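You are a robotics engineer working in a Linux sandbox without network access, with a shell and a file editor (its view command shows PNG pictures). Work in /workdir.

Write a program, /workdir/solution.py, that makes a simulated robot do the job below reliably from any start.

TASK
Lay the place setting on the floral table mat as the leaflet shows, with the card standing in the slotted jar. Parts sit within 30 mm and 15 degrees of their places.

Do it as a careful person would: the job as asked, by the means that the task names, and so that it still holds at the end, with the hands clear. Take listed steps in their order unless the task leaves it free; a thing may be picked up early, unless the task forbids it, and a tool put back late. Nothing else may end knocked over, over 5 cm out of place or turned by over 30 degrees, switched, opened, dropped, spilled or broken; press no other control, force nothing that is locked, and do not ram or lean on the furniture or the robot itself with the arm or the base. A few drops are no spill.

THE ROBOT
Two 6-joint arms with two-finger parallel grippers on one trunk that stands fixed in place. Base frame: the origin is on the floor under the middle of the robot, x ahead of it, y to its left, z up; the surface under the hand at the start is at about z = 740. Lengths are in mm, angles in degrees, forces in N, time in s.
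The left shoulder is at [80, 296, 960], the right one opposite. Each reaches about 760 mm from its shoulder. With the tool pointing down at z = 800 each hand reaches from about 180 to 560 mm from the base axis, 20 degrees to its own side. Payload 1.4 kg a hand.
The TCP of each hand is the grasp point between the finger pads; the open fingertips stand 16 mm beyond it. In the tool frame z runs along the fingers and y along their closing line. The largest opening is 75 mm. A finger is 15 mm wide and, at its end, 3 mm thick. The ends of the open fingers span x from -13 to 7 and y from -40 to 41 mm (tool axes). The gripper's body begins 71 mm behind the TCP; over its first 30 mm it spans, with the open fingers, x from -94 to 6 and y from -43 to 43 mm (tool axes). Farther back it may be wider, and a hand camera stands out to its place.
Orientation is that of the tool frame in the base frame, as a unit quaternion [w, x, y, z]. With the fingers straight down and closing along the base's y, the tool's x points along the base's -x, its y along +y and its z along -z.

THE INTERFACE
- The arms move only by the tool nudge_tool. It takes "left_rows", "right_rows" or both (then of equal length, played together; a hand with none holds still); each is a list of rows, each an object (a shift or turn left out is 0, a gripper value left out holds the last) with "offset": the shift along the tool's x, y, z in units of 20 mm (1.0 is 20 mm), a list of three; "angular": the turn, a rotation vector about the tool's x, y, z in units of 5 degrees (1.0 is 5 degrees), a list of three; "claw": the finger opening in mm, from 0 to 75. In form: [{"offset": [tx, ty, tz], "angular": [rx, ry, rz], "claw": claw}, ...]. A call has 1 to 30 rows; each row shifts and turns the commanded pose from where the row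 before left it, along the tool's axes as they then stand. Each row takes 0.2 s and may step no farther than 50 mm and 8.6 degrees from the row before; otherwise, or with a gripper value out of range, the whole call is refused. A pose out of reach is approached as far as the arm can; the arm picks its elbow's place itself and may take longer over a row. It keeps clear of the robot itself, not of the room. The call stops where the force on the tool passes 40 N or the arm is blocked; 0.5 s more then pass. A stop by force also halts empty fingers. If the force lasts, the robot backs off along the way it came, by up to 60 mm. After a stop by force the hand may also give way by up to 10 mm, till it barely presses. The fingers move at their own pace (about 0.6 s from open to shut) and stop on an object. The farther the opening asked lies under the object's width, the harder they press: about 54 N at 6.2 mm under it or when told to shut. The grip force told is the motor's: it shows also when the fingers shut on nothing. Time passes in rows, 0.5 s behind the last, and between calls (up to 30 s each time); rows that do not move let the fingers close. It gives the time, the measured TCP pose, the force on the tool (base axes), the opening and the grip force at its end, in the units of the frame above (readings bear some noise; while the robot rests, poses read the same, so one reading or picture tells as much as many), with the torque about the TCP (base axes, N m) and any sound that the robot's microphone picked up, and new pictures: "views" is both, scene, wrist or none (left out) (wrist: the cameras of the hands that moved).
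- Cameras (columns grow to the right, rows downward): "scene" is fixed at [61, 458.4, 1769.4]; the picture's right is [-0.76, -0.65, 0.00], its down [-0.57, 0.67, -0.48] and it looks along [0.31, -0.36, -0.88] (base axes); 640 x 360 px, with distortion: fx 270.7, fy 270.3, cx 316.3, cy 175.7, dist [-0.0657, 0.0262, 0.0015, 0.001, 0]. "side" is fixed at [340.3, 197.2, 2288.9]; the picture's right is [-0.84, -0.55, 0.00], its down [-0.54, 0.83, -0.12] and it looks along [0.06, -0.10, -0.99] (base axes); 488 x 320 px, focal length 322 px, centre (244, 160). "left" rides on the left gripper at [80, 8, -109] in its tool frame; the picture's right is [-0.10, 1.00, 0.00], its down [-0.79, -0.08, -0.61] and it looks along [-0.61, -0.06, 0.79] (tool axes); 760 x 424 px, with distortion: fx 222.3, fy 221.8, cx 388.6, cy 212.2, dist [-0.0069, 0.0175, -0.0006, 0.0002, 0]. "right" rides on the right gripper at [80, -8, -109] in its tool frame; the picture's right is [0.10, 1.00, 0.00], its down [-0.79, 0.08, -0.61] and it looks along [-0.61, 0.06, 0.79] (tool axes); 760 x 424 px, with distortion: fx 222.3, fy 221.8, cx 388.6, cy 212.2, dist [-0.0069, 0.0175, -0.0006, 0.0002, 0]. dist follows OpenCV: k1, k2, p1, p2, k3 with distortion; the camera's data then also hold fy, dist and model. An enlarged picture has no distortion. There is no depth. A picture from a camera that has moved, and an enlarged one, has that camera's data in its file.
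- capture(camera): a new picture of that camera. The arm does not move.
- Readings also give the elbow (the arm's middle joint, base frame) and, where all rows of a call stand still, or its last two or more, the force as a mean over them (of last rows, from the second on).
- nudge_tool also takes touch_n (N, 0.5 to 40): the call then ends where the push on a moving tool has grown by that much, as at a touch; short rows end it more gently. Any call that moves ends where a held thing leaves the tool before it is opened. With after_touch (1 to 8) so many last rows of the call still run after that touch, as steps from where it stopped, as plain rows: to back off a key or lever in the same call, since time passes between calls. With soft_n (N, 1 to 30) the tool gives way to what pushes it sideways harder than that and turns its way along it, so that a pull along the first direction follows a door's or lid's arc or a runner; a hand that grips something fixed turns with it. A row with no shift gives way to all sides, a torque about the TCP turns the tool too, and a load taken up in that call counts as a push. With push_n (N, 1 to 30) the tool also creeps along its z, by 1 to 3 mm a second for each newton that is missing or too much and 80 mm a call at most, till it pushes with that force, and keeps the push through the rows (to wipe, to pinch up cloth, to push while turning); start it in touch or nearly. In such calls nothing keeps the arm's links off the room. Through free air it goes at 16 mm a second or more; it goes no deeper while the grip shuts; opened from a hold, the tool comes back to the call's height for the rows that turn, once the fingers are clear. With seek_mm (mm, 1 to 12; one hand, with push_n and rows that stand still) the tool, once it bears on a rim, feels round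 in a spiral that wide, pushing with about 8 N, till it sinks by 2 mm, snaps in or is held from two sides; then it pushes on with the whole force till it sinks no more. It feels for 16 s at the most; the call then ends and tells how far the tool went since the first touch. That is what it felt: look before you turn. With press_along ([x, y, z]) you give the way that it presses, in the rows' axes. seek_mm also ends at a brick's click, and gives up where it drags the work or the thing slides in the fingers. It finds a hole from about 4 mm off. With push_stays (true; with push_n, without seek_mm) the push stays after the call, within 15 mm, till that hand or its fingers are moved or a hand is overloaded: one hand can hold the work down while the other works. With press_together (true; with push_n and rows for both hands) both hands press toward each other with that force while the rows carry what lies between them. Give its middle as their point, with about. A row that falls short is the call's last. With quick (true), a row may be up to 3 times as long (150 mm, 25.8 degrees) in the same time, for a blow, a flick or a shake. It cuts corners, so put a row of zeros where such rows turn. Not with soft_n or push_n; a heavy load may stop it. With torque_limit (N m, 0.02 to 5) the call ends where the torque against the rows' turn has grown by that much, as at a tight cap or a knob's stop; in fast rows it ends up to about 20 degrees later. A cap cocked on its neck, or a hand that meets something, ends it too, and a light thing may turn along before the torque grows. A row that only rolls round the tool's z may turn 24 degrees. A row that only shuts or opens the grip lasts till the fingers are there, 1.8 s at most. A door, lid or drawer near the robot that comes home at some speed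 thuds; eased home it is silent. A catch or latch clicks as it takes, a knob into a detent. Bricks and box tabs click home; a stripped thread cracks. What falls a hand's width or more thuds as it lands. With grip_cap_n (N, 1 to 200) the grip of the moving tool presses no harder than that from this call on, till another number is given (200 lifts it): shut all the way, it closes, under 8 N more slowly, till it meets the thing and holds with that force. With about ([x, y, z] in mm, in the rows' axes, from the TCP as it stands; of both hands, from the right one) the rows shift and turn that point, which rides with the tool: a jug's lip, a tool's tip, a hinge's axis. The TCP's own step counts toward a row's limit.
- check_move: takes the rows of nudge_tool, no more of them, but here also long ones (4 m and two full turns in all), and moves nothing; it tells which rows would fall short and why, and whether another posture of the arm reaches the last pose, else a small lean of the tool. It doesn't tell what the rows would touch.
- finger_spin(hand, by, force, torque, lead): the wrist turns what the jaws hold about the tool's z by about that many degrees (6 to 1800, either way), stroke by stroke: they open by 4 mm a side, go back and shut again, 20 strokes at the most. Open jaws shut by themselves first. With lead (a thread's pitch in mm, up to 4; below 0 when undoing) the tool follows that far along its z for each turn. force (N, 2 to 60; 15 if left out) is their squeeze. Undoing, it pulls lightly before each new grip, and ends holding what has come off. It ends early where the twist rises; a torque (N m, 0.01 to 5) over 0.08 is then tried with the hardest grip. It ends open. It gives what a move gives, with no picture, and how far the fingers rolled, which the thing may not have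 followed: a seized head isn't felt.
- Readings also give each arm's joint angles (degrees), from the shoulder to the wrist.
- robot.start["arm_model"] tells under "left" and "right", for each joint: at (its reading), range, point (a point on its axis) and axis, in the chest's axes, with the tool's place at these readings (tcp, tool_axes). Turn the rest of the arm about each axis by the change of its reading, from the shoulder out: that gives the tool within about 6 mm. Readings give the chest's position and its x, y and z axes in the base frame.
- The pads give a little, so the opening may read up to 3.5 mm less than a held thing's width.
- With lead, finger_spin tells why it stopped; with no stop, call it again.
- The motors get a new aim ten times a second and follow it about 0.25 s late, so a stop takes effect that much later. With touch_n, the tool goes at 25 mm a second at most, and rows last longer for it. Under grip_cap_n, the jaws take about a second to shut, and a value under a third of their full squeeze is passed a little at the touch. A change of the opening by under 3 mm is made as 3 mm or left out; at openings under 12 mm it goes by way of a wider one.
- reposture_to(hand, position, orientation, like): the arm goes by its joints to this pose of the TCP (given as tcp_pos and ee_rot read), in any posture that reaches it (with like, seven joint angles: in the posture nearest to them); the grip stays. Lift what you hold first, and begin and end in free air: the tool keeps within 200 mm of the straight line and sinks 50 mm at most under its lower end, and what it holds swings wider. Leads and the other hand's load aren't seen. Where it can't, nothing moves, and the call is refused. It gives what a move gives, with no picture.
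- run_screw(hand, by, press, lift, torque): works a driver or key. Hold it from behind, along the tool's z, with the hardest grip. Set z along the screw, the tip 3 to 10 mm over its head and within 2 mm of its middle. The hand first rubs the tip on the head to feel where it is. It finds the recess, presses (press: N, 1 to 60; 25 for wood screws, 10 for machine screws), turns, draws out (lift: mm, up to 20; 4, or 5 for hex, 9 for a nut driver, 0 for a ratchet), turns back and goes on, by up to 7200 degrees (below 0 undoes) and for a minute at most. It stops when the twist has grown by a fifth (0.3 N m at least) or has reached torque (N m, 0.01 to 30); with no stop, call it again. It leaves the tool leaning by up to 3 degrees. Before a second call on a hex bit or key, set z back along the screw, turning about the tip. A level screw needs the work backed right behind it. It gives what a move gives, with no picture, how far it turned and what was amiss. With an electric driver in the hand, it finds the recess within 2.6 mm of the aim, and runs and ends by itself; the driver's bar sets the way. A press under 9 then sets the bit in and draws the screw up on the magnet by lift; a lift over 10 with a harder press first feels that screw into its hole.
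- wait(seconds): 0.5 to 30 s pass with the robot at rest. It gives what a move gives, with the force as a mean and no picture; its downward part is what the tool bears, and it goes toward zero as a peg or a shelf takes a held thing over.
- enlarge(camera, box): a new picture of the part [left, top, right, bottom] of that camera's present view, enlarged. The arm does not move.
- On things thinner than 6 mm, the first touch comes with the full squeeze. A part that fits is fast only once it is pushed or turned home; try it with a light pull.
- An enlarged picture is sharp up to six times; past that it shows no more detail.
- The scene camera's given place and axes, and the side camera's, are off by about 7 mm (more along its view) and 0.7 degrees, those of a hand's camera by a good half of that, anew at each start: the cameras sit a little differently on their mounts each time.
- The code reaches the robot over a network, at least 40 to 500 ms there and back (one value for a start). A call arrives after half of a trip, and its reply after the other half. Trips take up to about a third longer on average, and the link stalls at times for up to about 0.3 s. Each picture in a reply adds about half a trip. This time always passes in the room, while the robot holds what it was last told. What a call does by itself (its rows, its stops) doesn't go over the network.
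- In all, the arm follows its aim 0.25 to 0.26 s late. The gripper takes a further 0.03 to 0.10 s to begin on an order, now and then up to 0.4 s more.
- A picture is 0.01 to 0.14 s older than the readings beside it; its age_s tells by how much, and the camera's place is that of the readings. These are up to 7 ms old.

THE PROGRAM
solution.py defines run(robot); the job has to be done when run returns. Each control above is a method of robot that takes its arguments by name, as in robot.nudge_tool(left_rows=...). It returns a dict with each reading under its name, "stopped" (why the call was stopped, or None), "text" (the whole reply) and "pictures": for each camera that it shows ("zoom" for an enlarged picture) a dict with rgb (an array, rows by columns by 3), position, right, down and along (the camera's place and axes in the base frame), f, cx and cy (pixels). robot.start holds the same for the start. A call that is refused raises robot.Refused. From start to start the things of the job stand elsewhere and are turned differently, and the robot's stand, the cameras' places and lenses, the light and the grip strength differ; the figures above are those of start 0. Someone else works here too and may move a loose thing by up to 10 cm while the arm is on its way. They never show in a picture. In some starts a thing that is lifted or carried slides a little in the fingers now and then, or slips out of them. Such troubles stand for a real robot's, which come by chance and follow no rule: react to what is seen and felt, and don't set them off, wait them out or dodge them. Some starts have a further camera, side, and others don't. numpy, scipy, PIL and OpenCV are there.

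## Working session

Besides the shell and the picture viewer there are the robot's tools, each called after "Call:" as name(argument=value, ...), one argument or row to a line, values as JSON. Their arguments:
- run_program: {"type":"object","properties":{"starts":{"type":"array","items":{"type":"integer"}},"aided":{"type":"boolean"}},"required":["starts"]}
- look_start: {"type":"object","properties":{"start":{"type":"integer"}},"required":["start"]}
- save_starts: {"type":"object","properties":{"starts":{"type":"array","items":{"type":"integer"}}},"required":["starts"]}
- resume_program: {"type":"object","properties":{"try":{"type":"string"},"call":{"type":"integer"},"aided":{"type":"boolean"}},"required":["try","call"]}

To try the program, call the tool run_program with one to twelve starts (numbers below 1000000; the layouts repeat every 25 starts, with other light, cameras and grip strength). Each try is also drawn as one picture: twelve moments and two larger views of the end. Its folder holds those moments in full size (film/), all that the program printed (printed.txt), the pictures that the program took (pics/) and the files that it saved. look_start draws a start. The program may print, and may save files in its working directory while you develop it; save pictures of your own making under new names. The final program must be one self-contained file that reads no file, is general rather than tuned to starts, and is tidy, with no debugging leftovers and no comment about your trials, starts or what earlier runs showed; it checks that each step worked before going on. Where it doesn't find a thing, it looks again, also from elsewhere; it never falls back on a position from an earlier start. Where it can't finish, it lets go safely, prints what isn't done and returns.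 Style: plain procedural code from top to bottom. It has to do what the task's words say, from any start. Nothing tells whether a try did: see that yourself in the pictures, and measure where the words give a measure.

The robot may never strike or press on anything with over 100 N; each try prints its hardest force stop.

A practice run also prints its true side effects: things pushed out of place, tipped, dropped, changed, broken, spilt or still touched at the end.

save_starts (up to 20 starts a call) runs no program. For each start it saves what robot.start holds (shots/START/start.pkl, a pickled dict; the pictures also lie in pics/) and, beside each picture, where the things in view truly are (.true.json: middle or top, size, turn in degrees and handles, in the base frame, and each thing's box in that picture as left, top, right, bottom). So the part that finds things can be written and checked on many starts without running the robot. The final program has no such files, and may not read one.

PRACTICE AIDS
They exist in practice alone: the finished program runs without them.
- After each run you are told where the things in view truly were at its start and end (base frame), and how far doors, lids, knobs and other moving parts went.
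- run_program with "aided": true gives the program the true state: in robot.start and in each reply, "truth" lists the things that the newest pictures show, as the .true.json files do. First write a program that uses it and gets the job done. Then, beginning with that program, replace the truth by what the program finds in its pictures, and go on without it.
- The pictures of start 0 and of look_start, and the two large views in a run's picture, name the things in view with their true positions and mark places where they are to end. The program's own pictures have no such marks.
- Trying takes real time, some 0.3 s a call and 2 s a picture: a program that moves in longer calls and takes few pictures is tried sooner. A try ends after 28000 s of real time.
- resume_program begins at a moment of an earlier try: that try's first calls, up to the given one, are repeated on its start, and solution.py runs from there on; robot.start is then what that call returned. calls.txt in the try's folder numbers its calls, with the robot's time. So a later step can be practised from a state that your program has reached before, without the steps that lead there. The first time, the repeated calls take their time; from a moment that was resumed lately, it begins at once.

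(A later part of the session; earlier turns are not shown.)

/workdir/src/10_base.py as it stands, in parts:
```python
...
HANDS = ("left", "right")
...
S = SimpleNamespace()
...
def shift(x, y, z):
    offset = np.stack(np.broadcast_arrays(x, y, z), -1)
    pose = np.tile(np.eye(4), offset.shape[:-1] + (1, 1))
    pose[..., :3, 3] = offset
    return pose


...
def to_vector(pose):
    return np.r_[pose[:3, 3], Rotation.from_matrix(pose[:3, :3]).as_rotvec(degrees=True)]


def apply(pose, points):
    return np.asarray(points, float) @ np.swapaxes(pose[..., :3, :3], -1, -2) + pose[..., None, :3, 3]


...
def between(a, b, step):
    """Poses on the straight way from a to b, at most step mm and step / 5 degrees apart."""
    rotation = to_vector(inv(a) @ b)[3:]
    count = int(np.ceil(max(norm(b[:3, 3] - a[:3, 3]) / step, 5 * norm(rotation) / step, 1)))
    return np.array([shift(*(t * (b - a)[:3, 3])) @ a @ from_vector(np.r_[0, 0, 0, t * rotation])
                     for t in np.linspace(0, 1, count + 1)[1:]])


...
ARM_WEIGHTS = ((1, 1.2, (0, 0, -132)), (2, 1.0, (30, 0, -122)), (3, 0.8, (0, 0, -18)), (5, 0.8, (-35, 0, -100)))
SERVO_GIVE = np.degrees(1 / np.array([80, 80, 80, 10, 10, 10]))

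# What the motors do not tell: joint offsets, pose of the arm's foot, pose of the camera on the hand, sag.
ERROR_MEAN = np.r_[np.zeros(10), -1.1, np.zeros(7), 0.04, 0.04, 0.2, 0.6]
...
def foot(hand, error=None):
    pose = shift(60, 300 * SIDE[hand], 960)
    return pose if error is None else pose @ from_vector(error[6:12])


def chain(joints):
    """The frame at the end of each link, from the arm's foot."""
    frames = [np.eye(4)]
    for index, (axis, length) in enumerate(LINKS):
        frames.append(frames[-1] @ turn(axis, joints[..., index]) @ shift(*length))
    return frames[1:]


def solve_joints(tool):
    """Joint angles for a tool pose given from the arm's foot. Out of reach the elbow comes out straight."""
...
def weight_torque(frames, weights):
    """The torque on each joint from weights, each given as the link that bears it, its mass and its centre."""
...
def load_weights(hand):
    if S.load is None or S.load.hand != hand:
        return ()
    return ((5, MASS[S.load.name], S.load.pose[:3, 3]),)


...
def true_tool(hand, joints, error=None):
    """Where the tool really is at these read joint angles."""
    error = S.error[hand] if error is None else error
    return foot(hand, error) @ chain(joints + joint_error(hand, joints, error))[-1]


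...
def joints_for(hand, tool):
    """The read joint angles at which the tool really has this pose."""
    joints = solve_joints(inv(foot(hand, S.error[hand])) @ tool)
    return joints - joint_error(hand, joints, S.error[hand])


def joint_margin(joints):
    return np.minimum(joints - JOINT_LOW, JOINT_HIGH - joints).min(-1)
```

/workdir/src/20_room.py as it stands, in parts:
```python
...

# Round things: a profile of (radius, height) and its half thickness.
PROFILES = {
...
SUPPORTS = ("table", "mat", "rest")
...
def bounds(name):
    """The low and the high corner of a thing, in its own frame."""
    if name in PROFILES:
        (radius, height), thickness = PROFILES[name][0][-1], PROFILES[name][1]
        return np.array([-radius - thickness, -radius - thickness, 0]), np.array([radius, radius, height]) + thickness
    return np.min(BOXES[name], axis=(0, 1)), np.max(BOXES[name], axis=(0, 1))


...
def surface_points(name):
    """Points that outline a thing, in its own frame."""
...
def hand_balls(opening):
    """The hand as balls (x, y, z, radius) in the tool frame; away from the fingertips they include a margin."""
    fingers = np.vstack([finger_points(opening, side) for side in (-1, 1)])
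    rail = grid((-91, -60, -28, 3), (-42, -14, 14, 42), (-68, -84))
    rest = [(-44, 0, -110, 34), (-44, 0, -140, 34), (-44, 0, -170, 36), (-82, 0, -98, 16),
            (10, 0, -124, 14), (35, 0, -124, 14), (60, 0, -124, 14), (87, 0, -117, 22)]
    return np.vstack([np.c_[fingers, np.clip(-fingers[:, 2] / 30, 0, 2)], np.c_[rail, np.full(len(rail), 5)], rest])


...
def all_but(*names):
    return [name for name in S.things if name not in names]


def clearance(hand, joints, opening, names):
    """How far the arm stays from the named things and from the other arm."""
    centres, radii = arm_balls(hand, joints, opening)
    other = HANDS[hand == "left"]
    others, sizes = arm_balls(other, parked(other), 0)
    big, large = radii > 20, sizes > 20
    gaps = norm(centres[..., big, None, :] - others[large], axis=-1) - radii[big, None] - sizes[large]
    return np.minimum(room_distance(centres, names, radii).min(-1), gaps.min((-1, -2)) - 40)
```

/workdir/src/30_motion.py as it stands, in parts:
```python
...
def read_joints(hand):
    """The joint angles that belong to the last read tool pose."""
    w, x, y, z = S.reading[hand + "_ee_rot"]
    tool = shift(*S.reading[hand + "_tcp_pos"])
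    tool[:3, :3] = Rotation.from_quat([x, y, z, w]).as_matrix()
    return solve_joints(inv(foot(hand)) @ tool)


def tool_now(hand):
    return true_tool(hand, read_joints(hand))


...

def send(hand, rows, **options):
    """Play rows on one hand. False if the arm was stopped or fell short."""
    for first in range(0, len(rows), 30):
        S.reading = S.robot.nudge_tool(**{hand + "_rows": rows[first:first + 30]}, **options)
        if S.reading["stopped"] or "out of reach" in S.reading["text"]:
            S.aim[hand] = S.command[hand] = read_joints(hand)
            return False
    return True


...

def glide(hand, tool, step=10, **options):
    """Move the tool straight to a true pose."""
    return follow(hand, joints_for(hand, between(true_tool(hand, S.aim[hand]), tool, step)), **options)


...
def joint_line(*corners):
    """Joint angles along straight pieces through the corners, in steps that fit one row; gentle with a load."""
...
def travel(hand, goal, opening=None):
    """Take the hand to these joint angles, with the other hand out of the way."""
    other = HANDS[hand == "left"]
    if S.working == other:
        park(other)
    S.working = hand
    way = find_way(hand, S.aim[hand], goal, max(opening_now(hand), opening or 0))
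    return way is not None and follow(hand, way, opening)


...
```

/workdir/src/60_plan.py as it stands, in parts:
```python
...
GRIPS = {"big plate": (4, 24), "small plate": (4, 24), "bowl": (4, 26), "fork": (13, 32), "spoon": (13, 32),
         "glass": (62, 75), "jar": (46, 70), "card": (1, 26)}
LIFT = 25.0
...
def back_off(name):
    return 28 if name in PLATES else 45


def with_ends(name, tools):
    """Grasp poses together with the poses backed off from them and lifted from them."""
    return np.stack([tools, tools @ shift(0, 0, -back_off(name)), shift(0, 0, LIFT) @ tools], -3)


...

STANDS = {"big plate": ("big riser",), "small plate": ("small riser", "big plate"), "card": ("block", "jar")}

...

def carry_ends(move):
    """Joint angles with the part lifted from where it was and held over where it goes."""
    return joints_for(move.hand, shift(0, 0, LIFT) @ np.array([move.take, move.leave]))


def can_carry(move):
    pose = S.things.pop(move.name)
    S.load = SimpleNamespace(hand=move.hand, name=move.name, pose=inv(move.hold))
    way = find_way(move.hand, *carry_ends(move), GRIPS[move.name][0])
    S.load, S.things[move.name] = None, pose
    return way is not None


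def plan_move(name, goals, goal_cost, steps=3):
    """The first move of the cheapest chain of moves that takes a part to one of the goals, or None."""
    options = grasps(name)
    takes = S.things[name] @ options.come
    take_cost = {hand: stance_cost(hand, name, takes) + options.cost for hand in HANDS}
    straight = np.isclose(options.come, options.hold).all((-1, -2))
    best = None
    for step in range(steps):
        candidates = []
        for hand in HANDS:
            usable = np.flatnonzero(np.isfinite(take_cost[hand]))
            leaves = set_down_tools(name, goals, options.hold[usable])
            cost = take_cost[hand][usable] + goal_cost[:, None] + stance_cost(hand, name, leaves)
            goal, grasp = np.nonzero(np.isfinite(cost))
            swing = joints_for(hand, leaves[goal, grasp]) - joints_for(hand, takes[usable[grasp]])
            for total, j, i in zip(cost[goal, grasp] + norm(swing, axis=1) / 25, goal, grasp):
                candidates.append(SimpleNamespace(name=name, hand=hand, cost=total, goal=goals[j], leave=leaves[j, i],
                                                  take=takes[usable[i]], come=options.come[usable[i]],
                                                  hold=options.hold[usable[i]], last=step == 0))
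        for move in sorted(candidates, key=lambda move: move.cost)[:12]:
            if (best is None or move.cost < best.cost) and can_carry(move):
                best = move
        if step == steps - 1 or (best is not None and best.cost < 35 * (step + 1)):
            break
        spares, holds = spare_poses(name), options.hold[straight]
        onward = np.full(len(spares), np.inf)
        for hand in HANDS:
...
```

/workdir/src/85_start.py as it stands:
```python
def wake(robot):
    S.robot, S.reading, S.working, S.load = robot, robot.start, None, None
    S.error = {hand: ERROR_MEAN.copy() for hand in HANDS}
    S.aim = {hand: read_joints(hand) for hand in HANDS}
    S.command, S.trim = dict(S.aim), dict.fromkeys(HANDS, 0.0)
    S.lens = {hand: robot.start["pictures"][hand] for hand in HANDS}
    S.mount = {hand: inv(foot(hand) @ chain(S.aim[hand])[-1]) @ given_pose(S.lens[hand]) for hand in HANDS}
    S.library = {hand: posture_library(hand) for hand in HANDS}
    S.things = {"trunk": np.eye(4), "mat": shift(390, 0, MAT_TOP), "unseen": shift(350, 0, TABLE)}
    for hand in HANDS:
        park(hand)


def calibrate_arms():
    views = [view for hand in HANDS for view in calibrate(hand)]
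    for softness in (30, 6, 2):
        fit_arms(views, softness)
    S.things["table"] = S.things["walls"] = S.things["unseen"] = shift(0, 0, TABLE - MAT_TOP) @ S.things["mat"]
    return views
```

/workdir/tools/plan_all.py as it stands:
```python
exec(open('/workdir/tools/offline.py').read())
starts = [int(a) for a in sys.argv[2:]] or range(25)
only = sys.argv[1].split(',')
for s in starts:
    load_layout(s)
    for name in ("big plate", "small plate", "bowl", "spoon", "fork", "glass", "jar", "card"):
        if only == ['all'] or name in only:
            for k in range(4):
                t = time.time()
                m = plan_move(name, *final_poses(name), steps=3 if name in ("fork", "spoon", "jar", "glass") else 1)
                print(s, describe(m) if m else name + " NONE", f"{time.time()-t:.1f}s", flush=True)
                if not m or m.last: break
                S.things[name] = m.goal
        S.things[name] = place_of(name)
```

View /workdir/view/a.png

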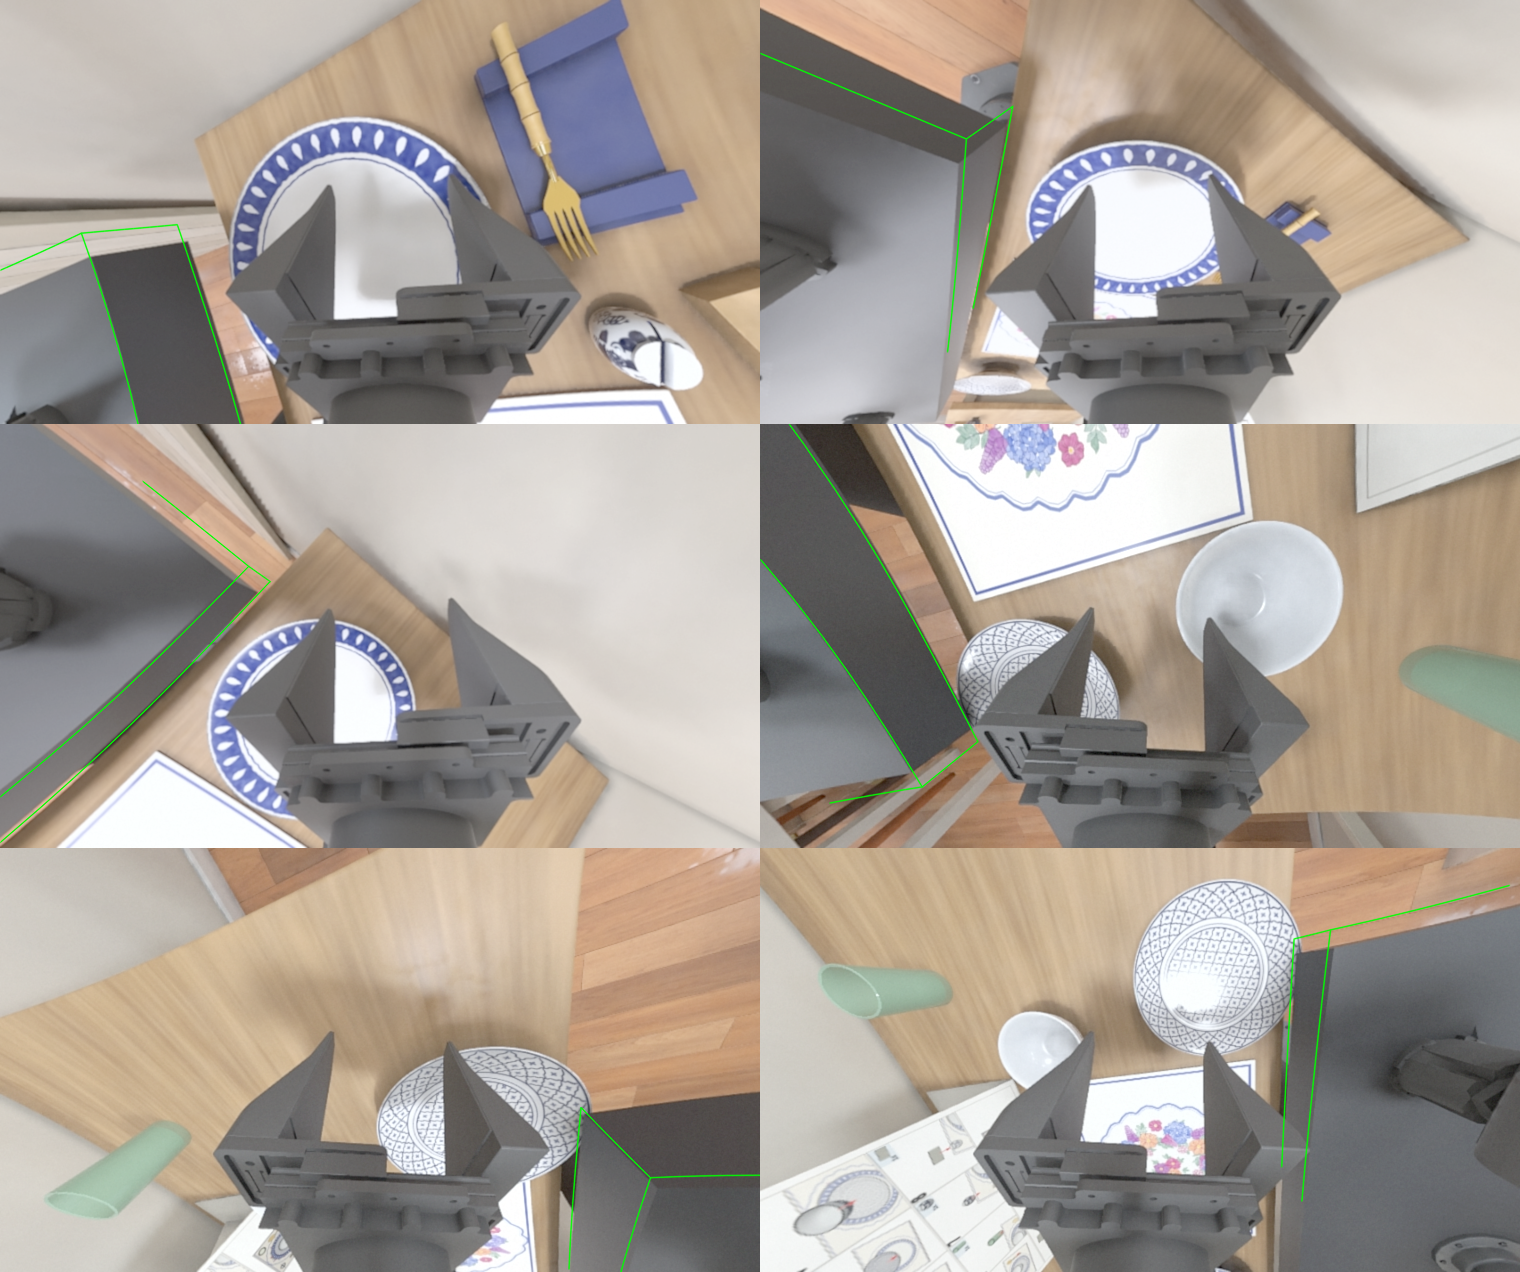

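```bash
cd /workdir && python3 - <<'EOF'
s=open('src/20_room.py').read()
import re
s=re.sub(r'    "trunk": .*\n','    "trunk": (((-110, -436, 798), (PLATFORM_FRONT, 436, 862)), ((-110, -100, 0), (110, 100, 800))),\n',s)
s=s.replace('# Round things: a profile','PLATFORM_FRONT = 165.0\n# Round things: a profile')
s=s.replace("(87, 0, -117, 22)","(86, 0, -116, 18)")
open('src/20_room.py','w').write(s)
s=open('src/10_base.py').read()
s=s.replace('''SERVO_GIVE = np.degrees(1 / np.array([80, 80, 80, 10, 10, 10]))
''','''SERVO_GIVE = np.degrees(1 / np.array([80, 80, 80, 10, 10, 10]))
SERVO_FRICTION = np.array([0.12, 0.38, 0.15, 0.25, 0.2, 0.18])
''')
open('src/10_base.py','w').write(s)

s=open('src/30_motion.py').read()
a=s.index('def send'); b=s.index('def glide')
s=s[:a]+'''def sag(hand, joints):
    """By how much the load pulls the joints from their command."""
    return SERVO_GIVE * weight_torque(chain(joints), load_weights(hand))


def regain(hand):
    """After a stop, make the command known again by ordering the pose that holds the hand where it is."""
    for each in HANDS:
        S.aim[each] = S.command[each] = read_joints(each)
    command = S.aim[hand] - sag(hand, S.aim[hand])
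    pose = foot(hand) @ chain(command)[-1]
    try:
        S.reading = S.robot.reposture_to(hand=hand, position=pose[:3, 3].tolist(), like=list(S.reading[hand + "_joint angles"]),
                                         orientation=np.roll(Rotation.from_matrix(pose[:3, :3]).as_quat(), 1).tolist())
        S.command[hand] = command
    except S.robot.Refused:
        pass


def send(hand, rows, **options):
    """Play rows on one hand. False if the arm was stopped."""
    for first in range(0, len(rows), 30):
        S.reading = S.robot.nudge_tool(**{hand + "_rows": rows[first:first + 30]}, **options)
        if S.reading["stopped"]:
            regain(hand)
            return False
    return True


def follow(hand, joints, opening=None, trim=0.0, **options):
    """Go through these joint angles. The command makes up for the load and for friction, and ends with the trim."""
    joints = np.vstack([S.aim[hand], joints])
    slack = [S.slack[hand]]
    for step in np.diff(joints, axis=0):
        slack.append(np.clip(slack[-1] + 2 * step, -SERVO_FRICTION, SERVO_FRICTION))
    commands = joints - sag(hand, joints) + slack
    commands += np.linspace(S.command[hand] - commands[0], np.zeros(6) + trim, len(joints))
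    corners = chain(commands)[-1]
    poses = np.concatenate([corners[:1]] + [between(a, b, 42) for a, b in zip(corners, corners[1:])])
    steps = [to_vector(step) for step in inv(poses[:-1]) @ poses[1:]]
    rows = [{"offset": (step[:3] / 20).tolist(), "angular": (step[3:] / 5).tolist()} for step in steps]
    if opening is not None:
        rows[0]["claw"] = float(opening)
    S.aim[hand], S.command[hand], S.slack[hand], S.trim[hand] = joints[-1], commands[-1], slack[-1], trim
    return send(hand, rows, **options)


def stay(hand, rows, trim=0.0):
    return follow(hand, np.tile(S.aim[hand], (rows, 1)), trim=trim)


def aim_miss(hand):
    """Where the aim lies from the tool: shift and turn in the tool's axes."""
    return to_vector(inv(tool_now(hand)) @ true_tool(hand, S.aim[hand]))


def settle(hand, tolerance=1.5, tries=4):
    """Take up what the soft joints leave between the aim and the tool."""
    for _ in range(tries):
        miss = aim_miss(hand)
        if norm(miss[:3]) < tolerance and norm(miss[3:]) < 0.8:
            break
        behind = S.aim[hand] - read_joints(hand)
        S.slack[hand] = np.clip(S.slack[hand] + behind, -SERVO_FRICTION, SERVO_FRICTION)
        if not stay(hand, 2, np.clip(S.trim[hand] + 0.7 * behind, -4, 4)):
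            return False
    return True


'''+s[b:]
s=s.replace('''    return way is not None and follow(hand, way, opening)
''','''    if way is None or not follow(hand, way, opening):
        return False
    if norm(aim_miss(hand)[:3]) > 15:
        regain(hand)
        return follow(hand, joint_line(S.aim[hand], goal)) and norm(aim_miss(hand)[:3]) < 15
    return True
''')
open('src/30_motion.py','w').write(s)
s=open('src/85_start.py').read()
s=s.replace("S.command, S.trim = dict(S.aim), dict.fromkeys(HANDS, 0.0)","S.command, S.trim, S.slack = dict(S.aim), dict.fromkeys(HANDS, 0.0), dict.fromkeys(HANDS, np.zeros(6))")
open('src/85_start.py','w').write(s)

s=open('src/60_plan.py').read()
a=s.index('def with_ends'); b=s.index('STANDS =')
s=s[:a]+'''def overhang(name):
    """How far a part has to be drawn out from under the robot's platform before it can be lifted."""
    points = apply(S.things[name], surface_points(name))
    under = np.abs(points[:, 1]) < bounds("trunk")[1][1] + 15
    return np.max(PLATFORM_FRONT + 12 - points[under, 0], initial=0)


def stance_cost(hand, name, tools, draw_out=0):
    """How awkward it is to take or leave a part with the tool at these poses; infinite where it cannot be done."""
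    cost = np.full(tools.shape[:-2], np.inf)
    error = S.error[hand]
    near = joint_margin(solve_joints(inv(foot(hand, error)) @ tools) - error[:6]) > 0
    tools = tools[near]
    joints = joints_for(hand, np.stack([tools, tools @ shift(0, 0, -back_off(name)), shift(draw_out, 0, LIFT) @ tools], 1))
    margin = joint_margin(joints).min(-1)
    room = np.full(len(joints), -1.0)
    width, opening = GRIPS[name]
    beneath = [other for other in SUPPORTS + STANDS.get(name, ()) if other in S.things]
    for batch in np.array_split(np.flatnonzero(margin > 0), 1 + len(joints) // 1000):
        batch = batch[clearance(hand, joints[batch, 0], width, beneath) > -2.5]
        room[batch] = clearance(hand, joints[batch], opening, all_but(name, *beneath)).min(-1)
    cost[near] = np.where(room > 1, np.maximum(14 - margin, 0) + 1.5 * np.maximum(16 - room, 0), np.inf)
    return cost


'''+s[b:]
a=s.index('def carry_ends'); b=s.index('def can_carry')
s=s[:a]+'''def carry_ends(move):
    """Joint angles with the part lifted from where it was and held over where it goes."""
    lifted = shift(move.draw_out, 0, 0) @ move.take @ inv(move.hold) @ shift(0, 0, LIFT) @ move.hold
    return joints_for(move.hand, np.array([lifted, shift(0, 0, LIFT) @ move.leave]))


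'''+s[b:]
s=s.replace("take_cost = {hand: stance_cost(hand, name, takes) +","draw_out = overhang(name)\n    take_cost = {hand: stance_cost(hand, name, takes, draw_out) +")
s=s.replace("hold=options.hold[usable[i]], last=step == 0))","hold=options.hold[usable[i]], last=step == 0, draw_out=draw_out))")
open('src/60_plan.py','w').write(s)
EOF
sed -i 's/gaps.min((-1, -2)) - 40)/gaps.min((-1, -2), initial=np.inf) - 40)/' src/20_room.py
export OMP_NUM_THREADS=1 OPENBLAS_NUM_THREADS=1; python3 tools/plan_all.py "big plate,small plate" | cut -c1-120
```

```text
0 big plate NONE 2.2s
0 small plate l c   4 last q[-56  73  66 -22  31 -76]->[-19  46 124 -21  57 -36] mis0 at[-47.  81.  14.] 0.6s
1 big plate   r c   7 last q[ 49  63  96 -45 -38  75]->[ -5  47 140 -38 -64  35] mis0 at[ -62. -107.   15.] 0.5s
1 small plate l c   4 last q[-62  84  43 -10  27 -78]->[-16  51 110  -8  58 -32] mis0 at[-32.  88.  14.] 0.6s
2 big plate   r c  27 last q[ 51  74  66 -15 -58  63]->[  5  56 105  34 -68 -11] mis0 at[  21. -122.   15.] 0.6s
2 small plate l c   3 last q[-49  69  74 -17  47 -62]->[-11  45 124  -7  60 -22] mis0 at[47. 81. 14.] 0.6s
3 big plate   r c  12 last q[ 43  81  47  10 -65  44]->[ -4  57 100  34 -68 -11] mis0 at[  42. -116.   15.] 0.9s
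3 small plate l c   3 last q[-55  67  80 -27  38 -71]->[-18  47 125 -33  52 -48] mis0 at[16. 92. 14.] 0.5s
4 big plate   r c  30 last q[ 47  72  73 -27 -51  61]->[-17  45 135 -11 -69   5] mis0 at[107. -62.  15.] 0.6s
4 small plate r c  15 last q[-89  53 109  64 -53 -51]->[ -1  64  80  70 -55 -39] mis0 at[-72. -60.  14.] 2.5s
5 big plate   r c  14 last q[ 49  68  83 -36 -42  72]->[ -6  45 134  -8 -68  10] mis0 at[  21. -122.   15.] 0.6s
5 small plate l c   7 last q[-60  76  60 -19  31 -71]->[-18  46 122 -20  57 -32] mis0 at[60. 72. 14.] 0.6s
6 big plate   r c  20 last q[ 54  68  84 -39 -36  77]->[ 13  50 125 -23 -65  31] mis0 at[  62. -107.   15.] 1.9s
6 small plate l c   3 last q[-50  61  94 -33  41 -68]->[ -1  40 137 -17  60 -23] mis0 at[16. 92. 14.] 0.6s
7 big plate   r c   8 last q[ 56  76  65 -29 -34  74]->[  4  47 136 -34 -65  31] mis0 at[  21. -122.   15.] 0.6s
7 small plate l c   4 last q[-56  72  67 -14  46 -63]->[-11  45 124  -7  60 -22] mis0 at[60. 72. 14.] 0.6s
8 big plate   r c  13 last q[ 57  76  65 -27 -38  75]->[  4  49 122   0 -68  11] mis0 at[ -42. -116.   15.] 0.5s
8 small plate l c   4 last q[-55  67  81 -28  35 -73]->[-11  45 124  -7  60 -22] mis0 at[16. 92. 14.] 0.6s
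9 big plate NONE 0.3s
9 small plate l c   3 last q[-56  72  67 -14  46 -64]->[-19  46 124 -21  57 -36] mis0 at[32. 88. 14.] 0.5s
10 big plate   r c  15 last q[ 60  70  80 -42 -15  79]->[  4  48 132 -34 -65  30] mis0 at[  42. -116.   15.] 0.5s
10 small plate l c   4 last q[-58  79  53 -14  33 -74]->[-11  45 124  -7  60 -22] mis0 at[-32.  88.  14.] 0.6s
11 big plate   r c  27 last q[ 50  75  63  -7 -62  56]->[  5  56 105  34 -68 -11] mis0 at[  42. -116.   15.] 3.2s
11 small plate l c   3 last q[-50  68  77 -23  42 -67]->[-11  45 124  -7  60 -22] mis0 at[32. 88. 14.] 0.6s
12 big plate   r c  30 last q[ 60  74  70 -33 -30  76]->[  4  47 136 -34 -65  31] mis0 at[  42. -116.   15.] 0.5s
12 small plate l c   3 last q[-55  65  84 -26  43 -66]->[-11  45 124  -7  60 -22] mis0 at[32. 88. 14.] 0.5s
13 big plate   r c  14 last q[ 46  72  75 -31 -51  60]->[-16  47 132 -16 -70   7] mis0 at[  21. -122.   15.] 0.5s
13 small plate r c   9 last q[-93  54 105  68 -50 -54]->[ -8  41 131   6 -62   3] mis0 at[-72. -60.  14.] 0.6s
14 big plate   r c   7 last q[ 54  74  70 -30 -40  78]->[ 14  49 130 -28 -66  36] mis0 at[ -42. -116.   15.] 0.6s
14 small plate l c   4 last q[-56  66  83 -30  34 -73]->[ -1  40 137 -17  60 -23] mis0 at[-16.  92.  14.] 0.7s
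15 big plate   r c   7 last q[ 59  78  62 -27 -36  81]->[ 14  49 130 -28 -66  36] mis0 at[ -21. -122.   15.] 0.6s
15 small plate l c   4 last q[-51  65  81 -14  53 -55]->[ -4  53 103  37  61  13] mis0 at[32. 88. 14.] 0.7s
16 big plate   r c  17 last q[ 47  73  67 -12 -59  56]->[ -5  52 114  26 -68 -12] mis0 at[  42. -116.   15.] 0.6s
16 small plate l c   3 last q[-59  70  74 -27  27 -78]->[-19  46 124 -21  57 -36] mis0 at[-16.  92.  14.] 0.8s
17 big plate   r c  15 last q[ 55  70  79 -36 -35  73]->[  4  47 136 -34 -65  31] mis0 at[  -0. -124.   15.] 0.8s
17 small plate l c   4 last q[-56  73  64 -13  46 -64]->[-11  45 124  -7  60 -22] mis0 at[16. 92. 14.] 0.6s
18 big plate   r c  23 last q[ 48  72  76 -38 -37  68]->[-16  47 132 -16 -70   7] mis0 at[ 79. -95.  15.] 0.6s
18 small plate r c   6 last q[-88  54 103  65 -54 -48]->[ -8  41 131   6 -62   3] mis0 at[-47. -81.  14.] 0.6s
19 big plate   r c   7 last q[ 52  65  92 -44 -37  72]->[  4  47 136 -34 -65  31] mis0 at[  21. -122.   15.] 0.5s
19 small plate l c   4 last q[-59  74  64 -16  41 -68]->[-11  45 124  -7  60 -22] mis0 at[32. 88. 14.] 0.6s
20 big plate   r c  13 last q[ 62  83  51 -22 -33  82]->[ 14  49 130 -28 -66  36] mis0 at[ -62. -107.   15.] 0.5s
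20 small plate l c  12 last q[-52  65  83 -15  55 -58]->[ -2  41 140 -19  60 -27] mis0 at[32. 88. 14.] 0.5s
21 big plate   r c  19 last q[ 62  84  49 -23 -18  85]->[ 13  50 125 -23 -65  31] mis0 at[ -42. -116.   15.] 0.5s
21 small plate l c   4 last q[-50  69  73 -13  51 -58]->[ -2  45 121  11  62  -4] mis0 at[60. 72. 14.] 0.6s
22 big plate   r c   4 last q[ 50  75  67 -22 -49  67]->[ -5  49 122  -2 -68  12] mis0 at[  42. -116.   15.] 0.6s
22 small plate l c   4 last q[-58  83  43  -7  37 -72]->[-16  51 110  -8  58 -32] mis0 at[ 0. 94. 14.] 0.7s
23 big plate   r c  37 last q[ 43  86  41  -3 -61  50]->[-13  50 121 -14 -69  13] mis0 at[ 95. -79.  15.] 1.0s
23 small plate r c   6 last q[-74  56  99  66 -56 -46]->[ -6  54 100  37 -61 -12] mis0 at[-81. -47.  14.] 0.6s
24 big plate   r c   6 last q[ 47  74  66 -15 -56  60]->[ -5  49 122  -2 -68  12] mis0 at[  42. -116.   15.] 0.6s
24 small plate r c   4 last q[-76  52 108  54 -59 -37]->[  2  51 106  20 -62   4] mis0 at[-88. -32.  14.] 0.7s
```

```bash
cd /workdir && ls && wc -l src/*.py tools/*.py && cat build.sh && cat src/10_base.py
```

```text
build.sh
pics
runs
shots
solution.py
src
start0
tools
view
  199 src/10_base.py
  123 src/20_room.py
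  166 src/30_motion.py
  216 src/40_camera.py
  183 src/60_plan.py
   33 src/70_handle.py
   21 src/85_start.py
   94 tools/devhook.py
   65 tools/fit2.py
   34 tools/fitmodel.py
   18 tools/handview.py
   56 tools/lib0.py
   31 tools/lib1.py
    8 tools/main_cal.py
   18 tools/main_fric.py
   25 tools/main_phys.py
   11 tools/main_q.py
   70 tools/matfit.py
   11 tools/mont.py
   50 tools/offline.py
   14 tools/plan_all.py
   19 tools/rooms.py
   10 tools/summ.py
   16 tools/summ2.py
   13 tools/tmpl.py
   37 tools/tmpl2.py
   14 tools/zm.py
 1555 total
#!/bin/bash
# build.sh [dev main]: join the sources into solution.py, optionally with the development harness
cd /workdir
cat src/*.py > solution.py
if [ -n "$1" ]; then
python3 - >> solution.py <<'PY'
import glob, json, os
c = {}
for f in sorted(glob.glob('runs/*/calib.json'), key=os.path.getmtime): c.update(json.load(open(f)))
print("CACHE =", c)
PY
cat tools/devhook.py "$@" >> solution.py; fi
python3 -c "import ast;ast.parse(open('solution.py').read())"
"""Lay the place setting on the floral mat in the order and at the places that the leaflet shows.

Lengths are in mm and angles in degrees. Poses are 4 x 4 matrices in the base frame, alone or stacked.
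A thing's frame has its origin at the middle of its underside, with z up and x along its heading.
"""
from types import SimpleNamespace

import cv2
import numpy as np
from numpy.linalg import inv, norm
from scipy.ndimage import map_coordinates
from scipy.optimize import least_squares, minimize
from scipy.spatial.transform import Rotation

HANDS = ("left", "right")
TABLE = 740.0
MAT_TOP = TABLE + 5
MAT_HALF = np.array([175.0, 230.0])
MAT_LINE = np.array([166.6, 221.0])

# The leaflet's steps: place of each part on the mat (away from the diner, to the left, up).
PLACES = {
    "big plate": (-20, 0, 0),
    "small plate": (-20, 0, 4),
    "bowl": (-20, 0, 8),
    "fork": (-48, 180, 0),
    "spoon": (-50, -180, 0),
    "glass": (120, -170, 0),
    "jar": (120, 170, 0),
    "card": (120, 170, 30),
}
MASS = {"big plate": 0.62, "small plate": 0.35, "bowl": 0.25, "fork": 0.03, "spoon": 0.03, "glass": 0.2, "jar": 0.08,
        "card": 0.0}

S = SimpleNamespace()


class Unfinished(Exception):
    """A step could not be done."""


# ---------------------------------------------------------------- poses

def turn(axis, degrees):
    angle = np.radians(np.asarray(degrees, float))
    pose = np.zeros(angle.shape + (4, 4))
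    i, j = (axis + 1) % 3, (axis + 2) % 3
    pose[..., axis, axis] = pose[..., 3, 3] = 1
    pose[..., i, i] = pose[..., j, j] = np.cos(angle)
    pose[..., j, i], pose[..., i, j] = np.sin(angle), -np.sin(angle)
    return pose


def shift(x, y, z):
    offset = np.stack(np.broadcast_arrays(x, y, z), -1)
    pose = np.tile(np.eye(4), offset.shape[:-1] + (1, 1))
    pose[..., :3, 3] = offset
    return pose


def standing(x, y, z, yaw=0.0):
    return shift(x, y, z) @ turn(2, yaw)


def from_vector(vector):
    """The pose of a shift followed by a rotation vector."""
    pose = shift(*vector[:3])
    pose[:3, :3] = Rotation.from_rotvec(vector[3:6], degrees=True).as_matrix()
    return pose


def to_vector(pose):
    return np.r_[pose[:3, 3], Rotation.from_matrix(pose[:3, :3]).as_rotvec(degrees=True)]


def apply(pose, points):
    return np.asarray(points, float) @ np.swapaxes(pose[..., :3, :3], -1, -2) + pose[..., None, :3, 3]


def yaw_of(pose):
    return np.degrees(np.arctan2(pose[1, 0], pose[0, 0]))


def wrap(angle, period=360):
    return (angle + period / 2) % period - period / 2


def apart(a, b):
    """The level distance between two poses."""
    return norm(a[..., :2, 3] - b[..., :2, 3], axis=-1)


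def grid(*axes):
    return np.stack(np.meshgrid(*axes, indexing="ij"), -1).reshape(-1, len(axes)).astype(float)


def ring(radius, z=0.0, count=36):
    angle = np.linspace(0, 2 * np.pi, count, endpoint=False)
    return np.c_[radius * np.cos(angle), radius * np.sin(angle), np.full(count, z)]


def between(a, b, step):
    """Poses on the straight way from a to b, at most step mm and step / 5 degrees apart."""
    rotation = to_vector(inv(a) @ b)[3:]
    count = int(np.ceil(max(norm(b[:3, 3] - a[:3, 3]) / step, 5 * norm(rotation) / step, 1)))
    return np.array([shift(*(t * (b - a)[:3, 3])) @ a @ from_vector(np.r_[0, 0, 0, t * rotation])
                     for t in np.linspace(0, 1, count + 1)[1:]])


# ---------------------------------------------------------------- arm model

SIDE = {"left": 1, "right": -1}
LINKS = ((2, (20, 0, 0)), (1, (0, 0, 264)), (1, (-60, 0, 245)), (1, (0, 0, 74)), (0, (0, 0, 0)), (2, (44, 0, 166.3)))
JOINT_LOW = np.array([-125, -45, 27, -85, -85, -115])
JOINT_HIGH = np.array([125, 112, 152, 85, 85, 115])
ARM_WEIGHTS = ((1, 1.2, (0, 0, -132)), (2, 1.0, (30, 0, -122)), (3, 0.8, (0, 0, -18)), (5, 0.8, (-35, 0, -100)))
SERVO_GIVE = np.degrees(1 / np.array([80, 80, 80, 10, 10, 10]))
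SERVO_FRICTION = np.array([0.12, 0.38, 0.15, 0.25, 0.2, 0.18])

# What the motors do not tell: joint offsets, pose of the arm's foot, pose of the camera on the hand, sag.
ERROR_MEAN = np.r_[np.zeros(10), -1.1, np.zeros(7), 0.04, 0.04, 0.2, 0.6]
ERROR_SPREAD = np.r_[0.6, 0.6, 0.6, 3, 2.5, 3, 12, 5, 3, 0.3, 0.4, 0.2, 3, 3, 4, 0.3, 0.3, 0.1, 0.02, 0.04, 0.2, 0.4]
BACKLASH = np.array([0, 0.01, 0.01, 0.15, 0.08, 0.08])


def foot(hand, error=None):
    pose = shift(60, 300 * SIDE[hand], 960)
    return pose if error is None else pose @ from_vector(error[6:12])


def chain(joints):
    """The frame at the end of each link, from the arm's foot."""
    frames = [np.eye(4)]
    for index, (axis, length) in enumerate(LINKS):
        frames.append(frames[-1] @ turn(axis, joints[..., index]) @ shift(*length))
    return frames[1:]


def solve_joints(tool):
    """Joint angles for a tool pose given from the arm's foot. Out of reach the elbow comes out straight."""
    wrist = tool[..., :3, 3] - 44 * tool[..., :3, 0] - 166.3 * tool[..., :3, 2]
    swing = np.degrees(np.arctan2(wrist[..., 1], wrist[..., 0]))
    local = turn(2, -swing) @ tool
    pitch = np.arctan2(local[..., 0, 2], local[..., 2, 2]) % (2 * np.pi)
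    out = np.hypot(wrist[..., 0], wrist[..., 1]) - 20 - 74 * np.sin(pitch)
    up = wrist[..., 2] - 74 * np.cos(pitch)
    upper, fore = 264, np.hypot(60, 245)
    bend = np.arccos(np.clip((out ** 2 + up ** 2 - upper ** 2 - fore ** 2) / (2 * upper * fore), -1, 1))
    shoulder = np.arctan2(out, up) - np.arctan2(fore * np.sin(bend), upper + fore * np.cos(bend))
    elbow = bend + np.arctan2(60, 245)
    lean = -np.arcsin(np.clip(local[..., 1, 2], -1, 1))
    roll = np.arctan2(local[..., 1, 0], local[..., 1, 1])
    return np.degrees(np.stack([np.radians(swing), shoulder, elbow, pitch - shoulder - elbow, lean, roll], -1))


def weight_torque(frames, weights):
    """The torque on each joint from weights, each given as the link that bears it, its mass and its centre."""
    torque = np.zeros(frames[-1].shape[:-2] + (6,))
    for link, mass, centre in weights:
        for index in range(1, link + 1):
            lever = (frames[link] @ np.r_[centre, 1])[..., :3] - frames[index - 1][..., :3, 3]
            axis = frames[index][..., :3, LINKS[index][0]]
            torque[..., index] += 9.81e-3 * mass * (axis[..., 1] * lever[..., 0] - axis[..., 0] * lever[..., 1])
    return torque


def load_weights(hand):
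    if S.load is None or S.load.hand != hand:
        return ()
    return ((5, MASS[S.load.name], S.load.pose[:3, 3]),)


def joint_error(hand, joints, error):
    """True minus read joint angles: offset, sag under the weight of arm and load, and play."""
    torque = weight_torque(chain(joints), ARM_WEIGHTS + load_weights(hand))
    return error[:6] + np.r_[0, error[18:22], 0.2] * torque + BACKLASH * np.tanh(torque / 0.05)


def true_tool(hand, joints, error=None):
    """Where the tool really is at these read joint angles."""
    error = S.error[hand] if error is None else error
    return foot(hand, error) @ chain(joints + joint_error(hand, joints, error))[-1]


def true_camera(hand, joints, error=None):
    error = S.error[hand] if error is None else error
    return true_tool(hand, joints, error) @ from_vector(error[12:18]) @ S.mount[hand]


def joints_for(hand, tool):
    """The read joint angles at which the tool really has this pose."""
    joints = solve_joints(inv(foot(hand, S.error[hand])) @ tool)
    return joints - joint_error(hand, joints, S.error[hand])


def joint_margin(joints):
    return np.minimum(joints - JOINT_LOW, JOINT_HIGH - joints).min(-1)
```

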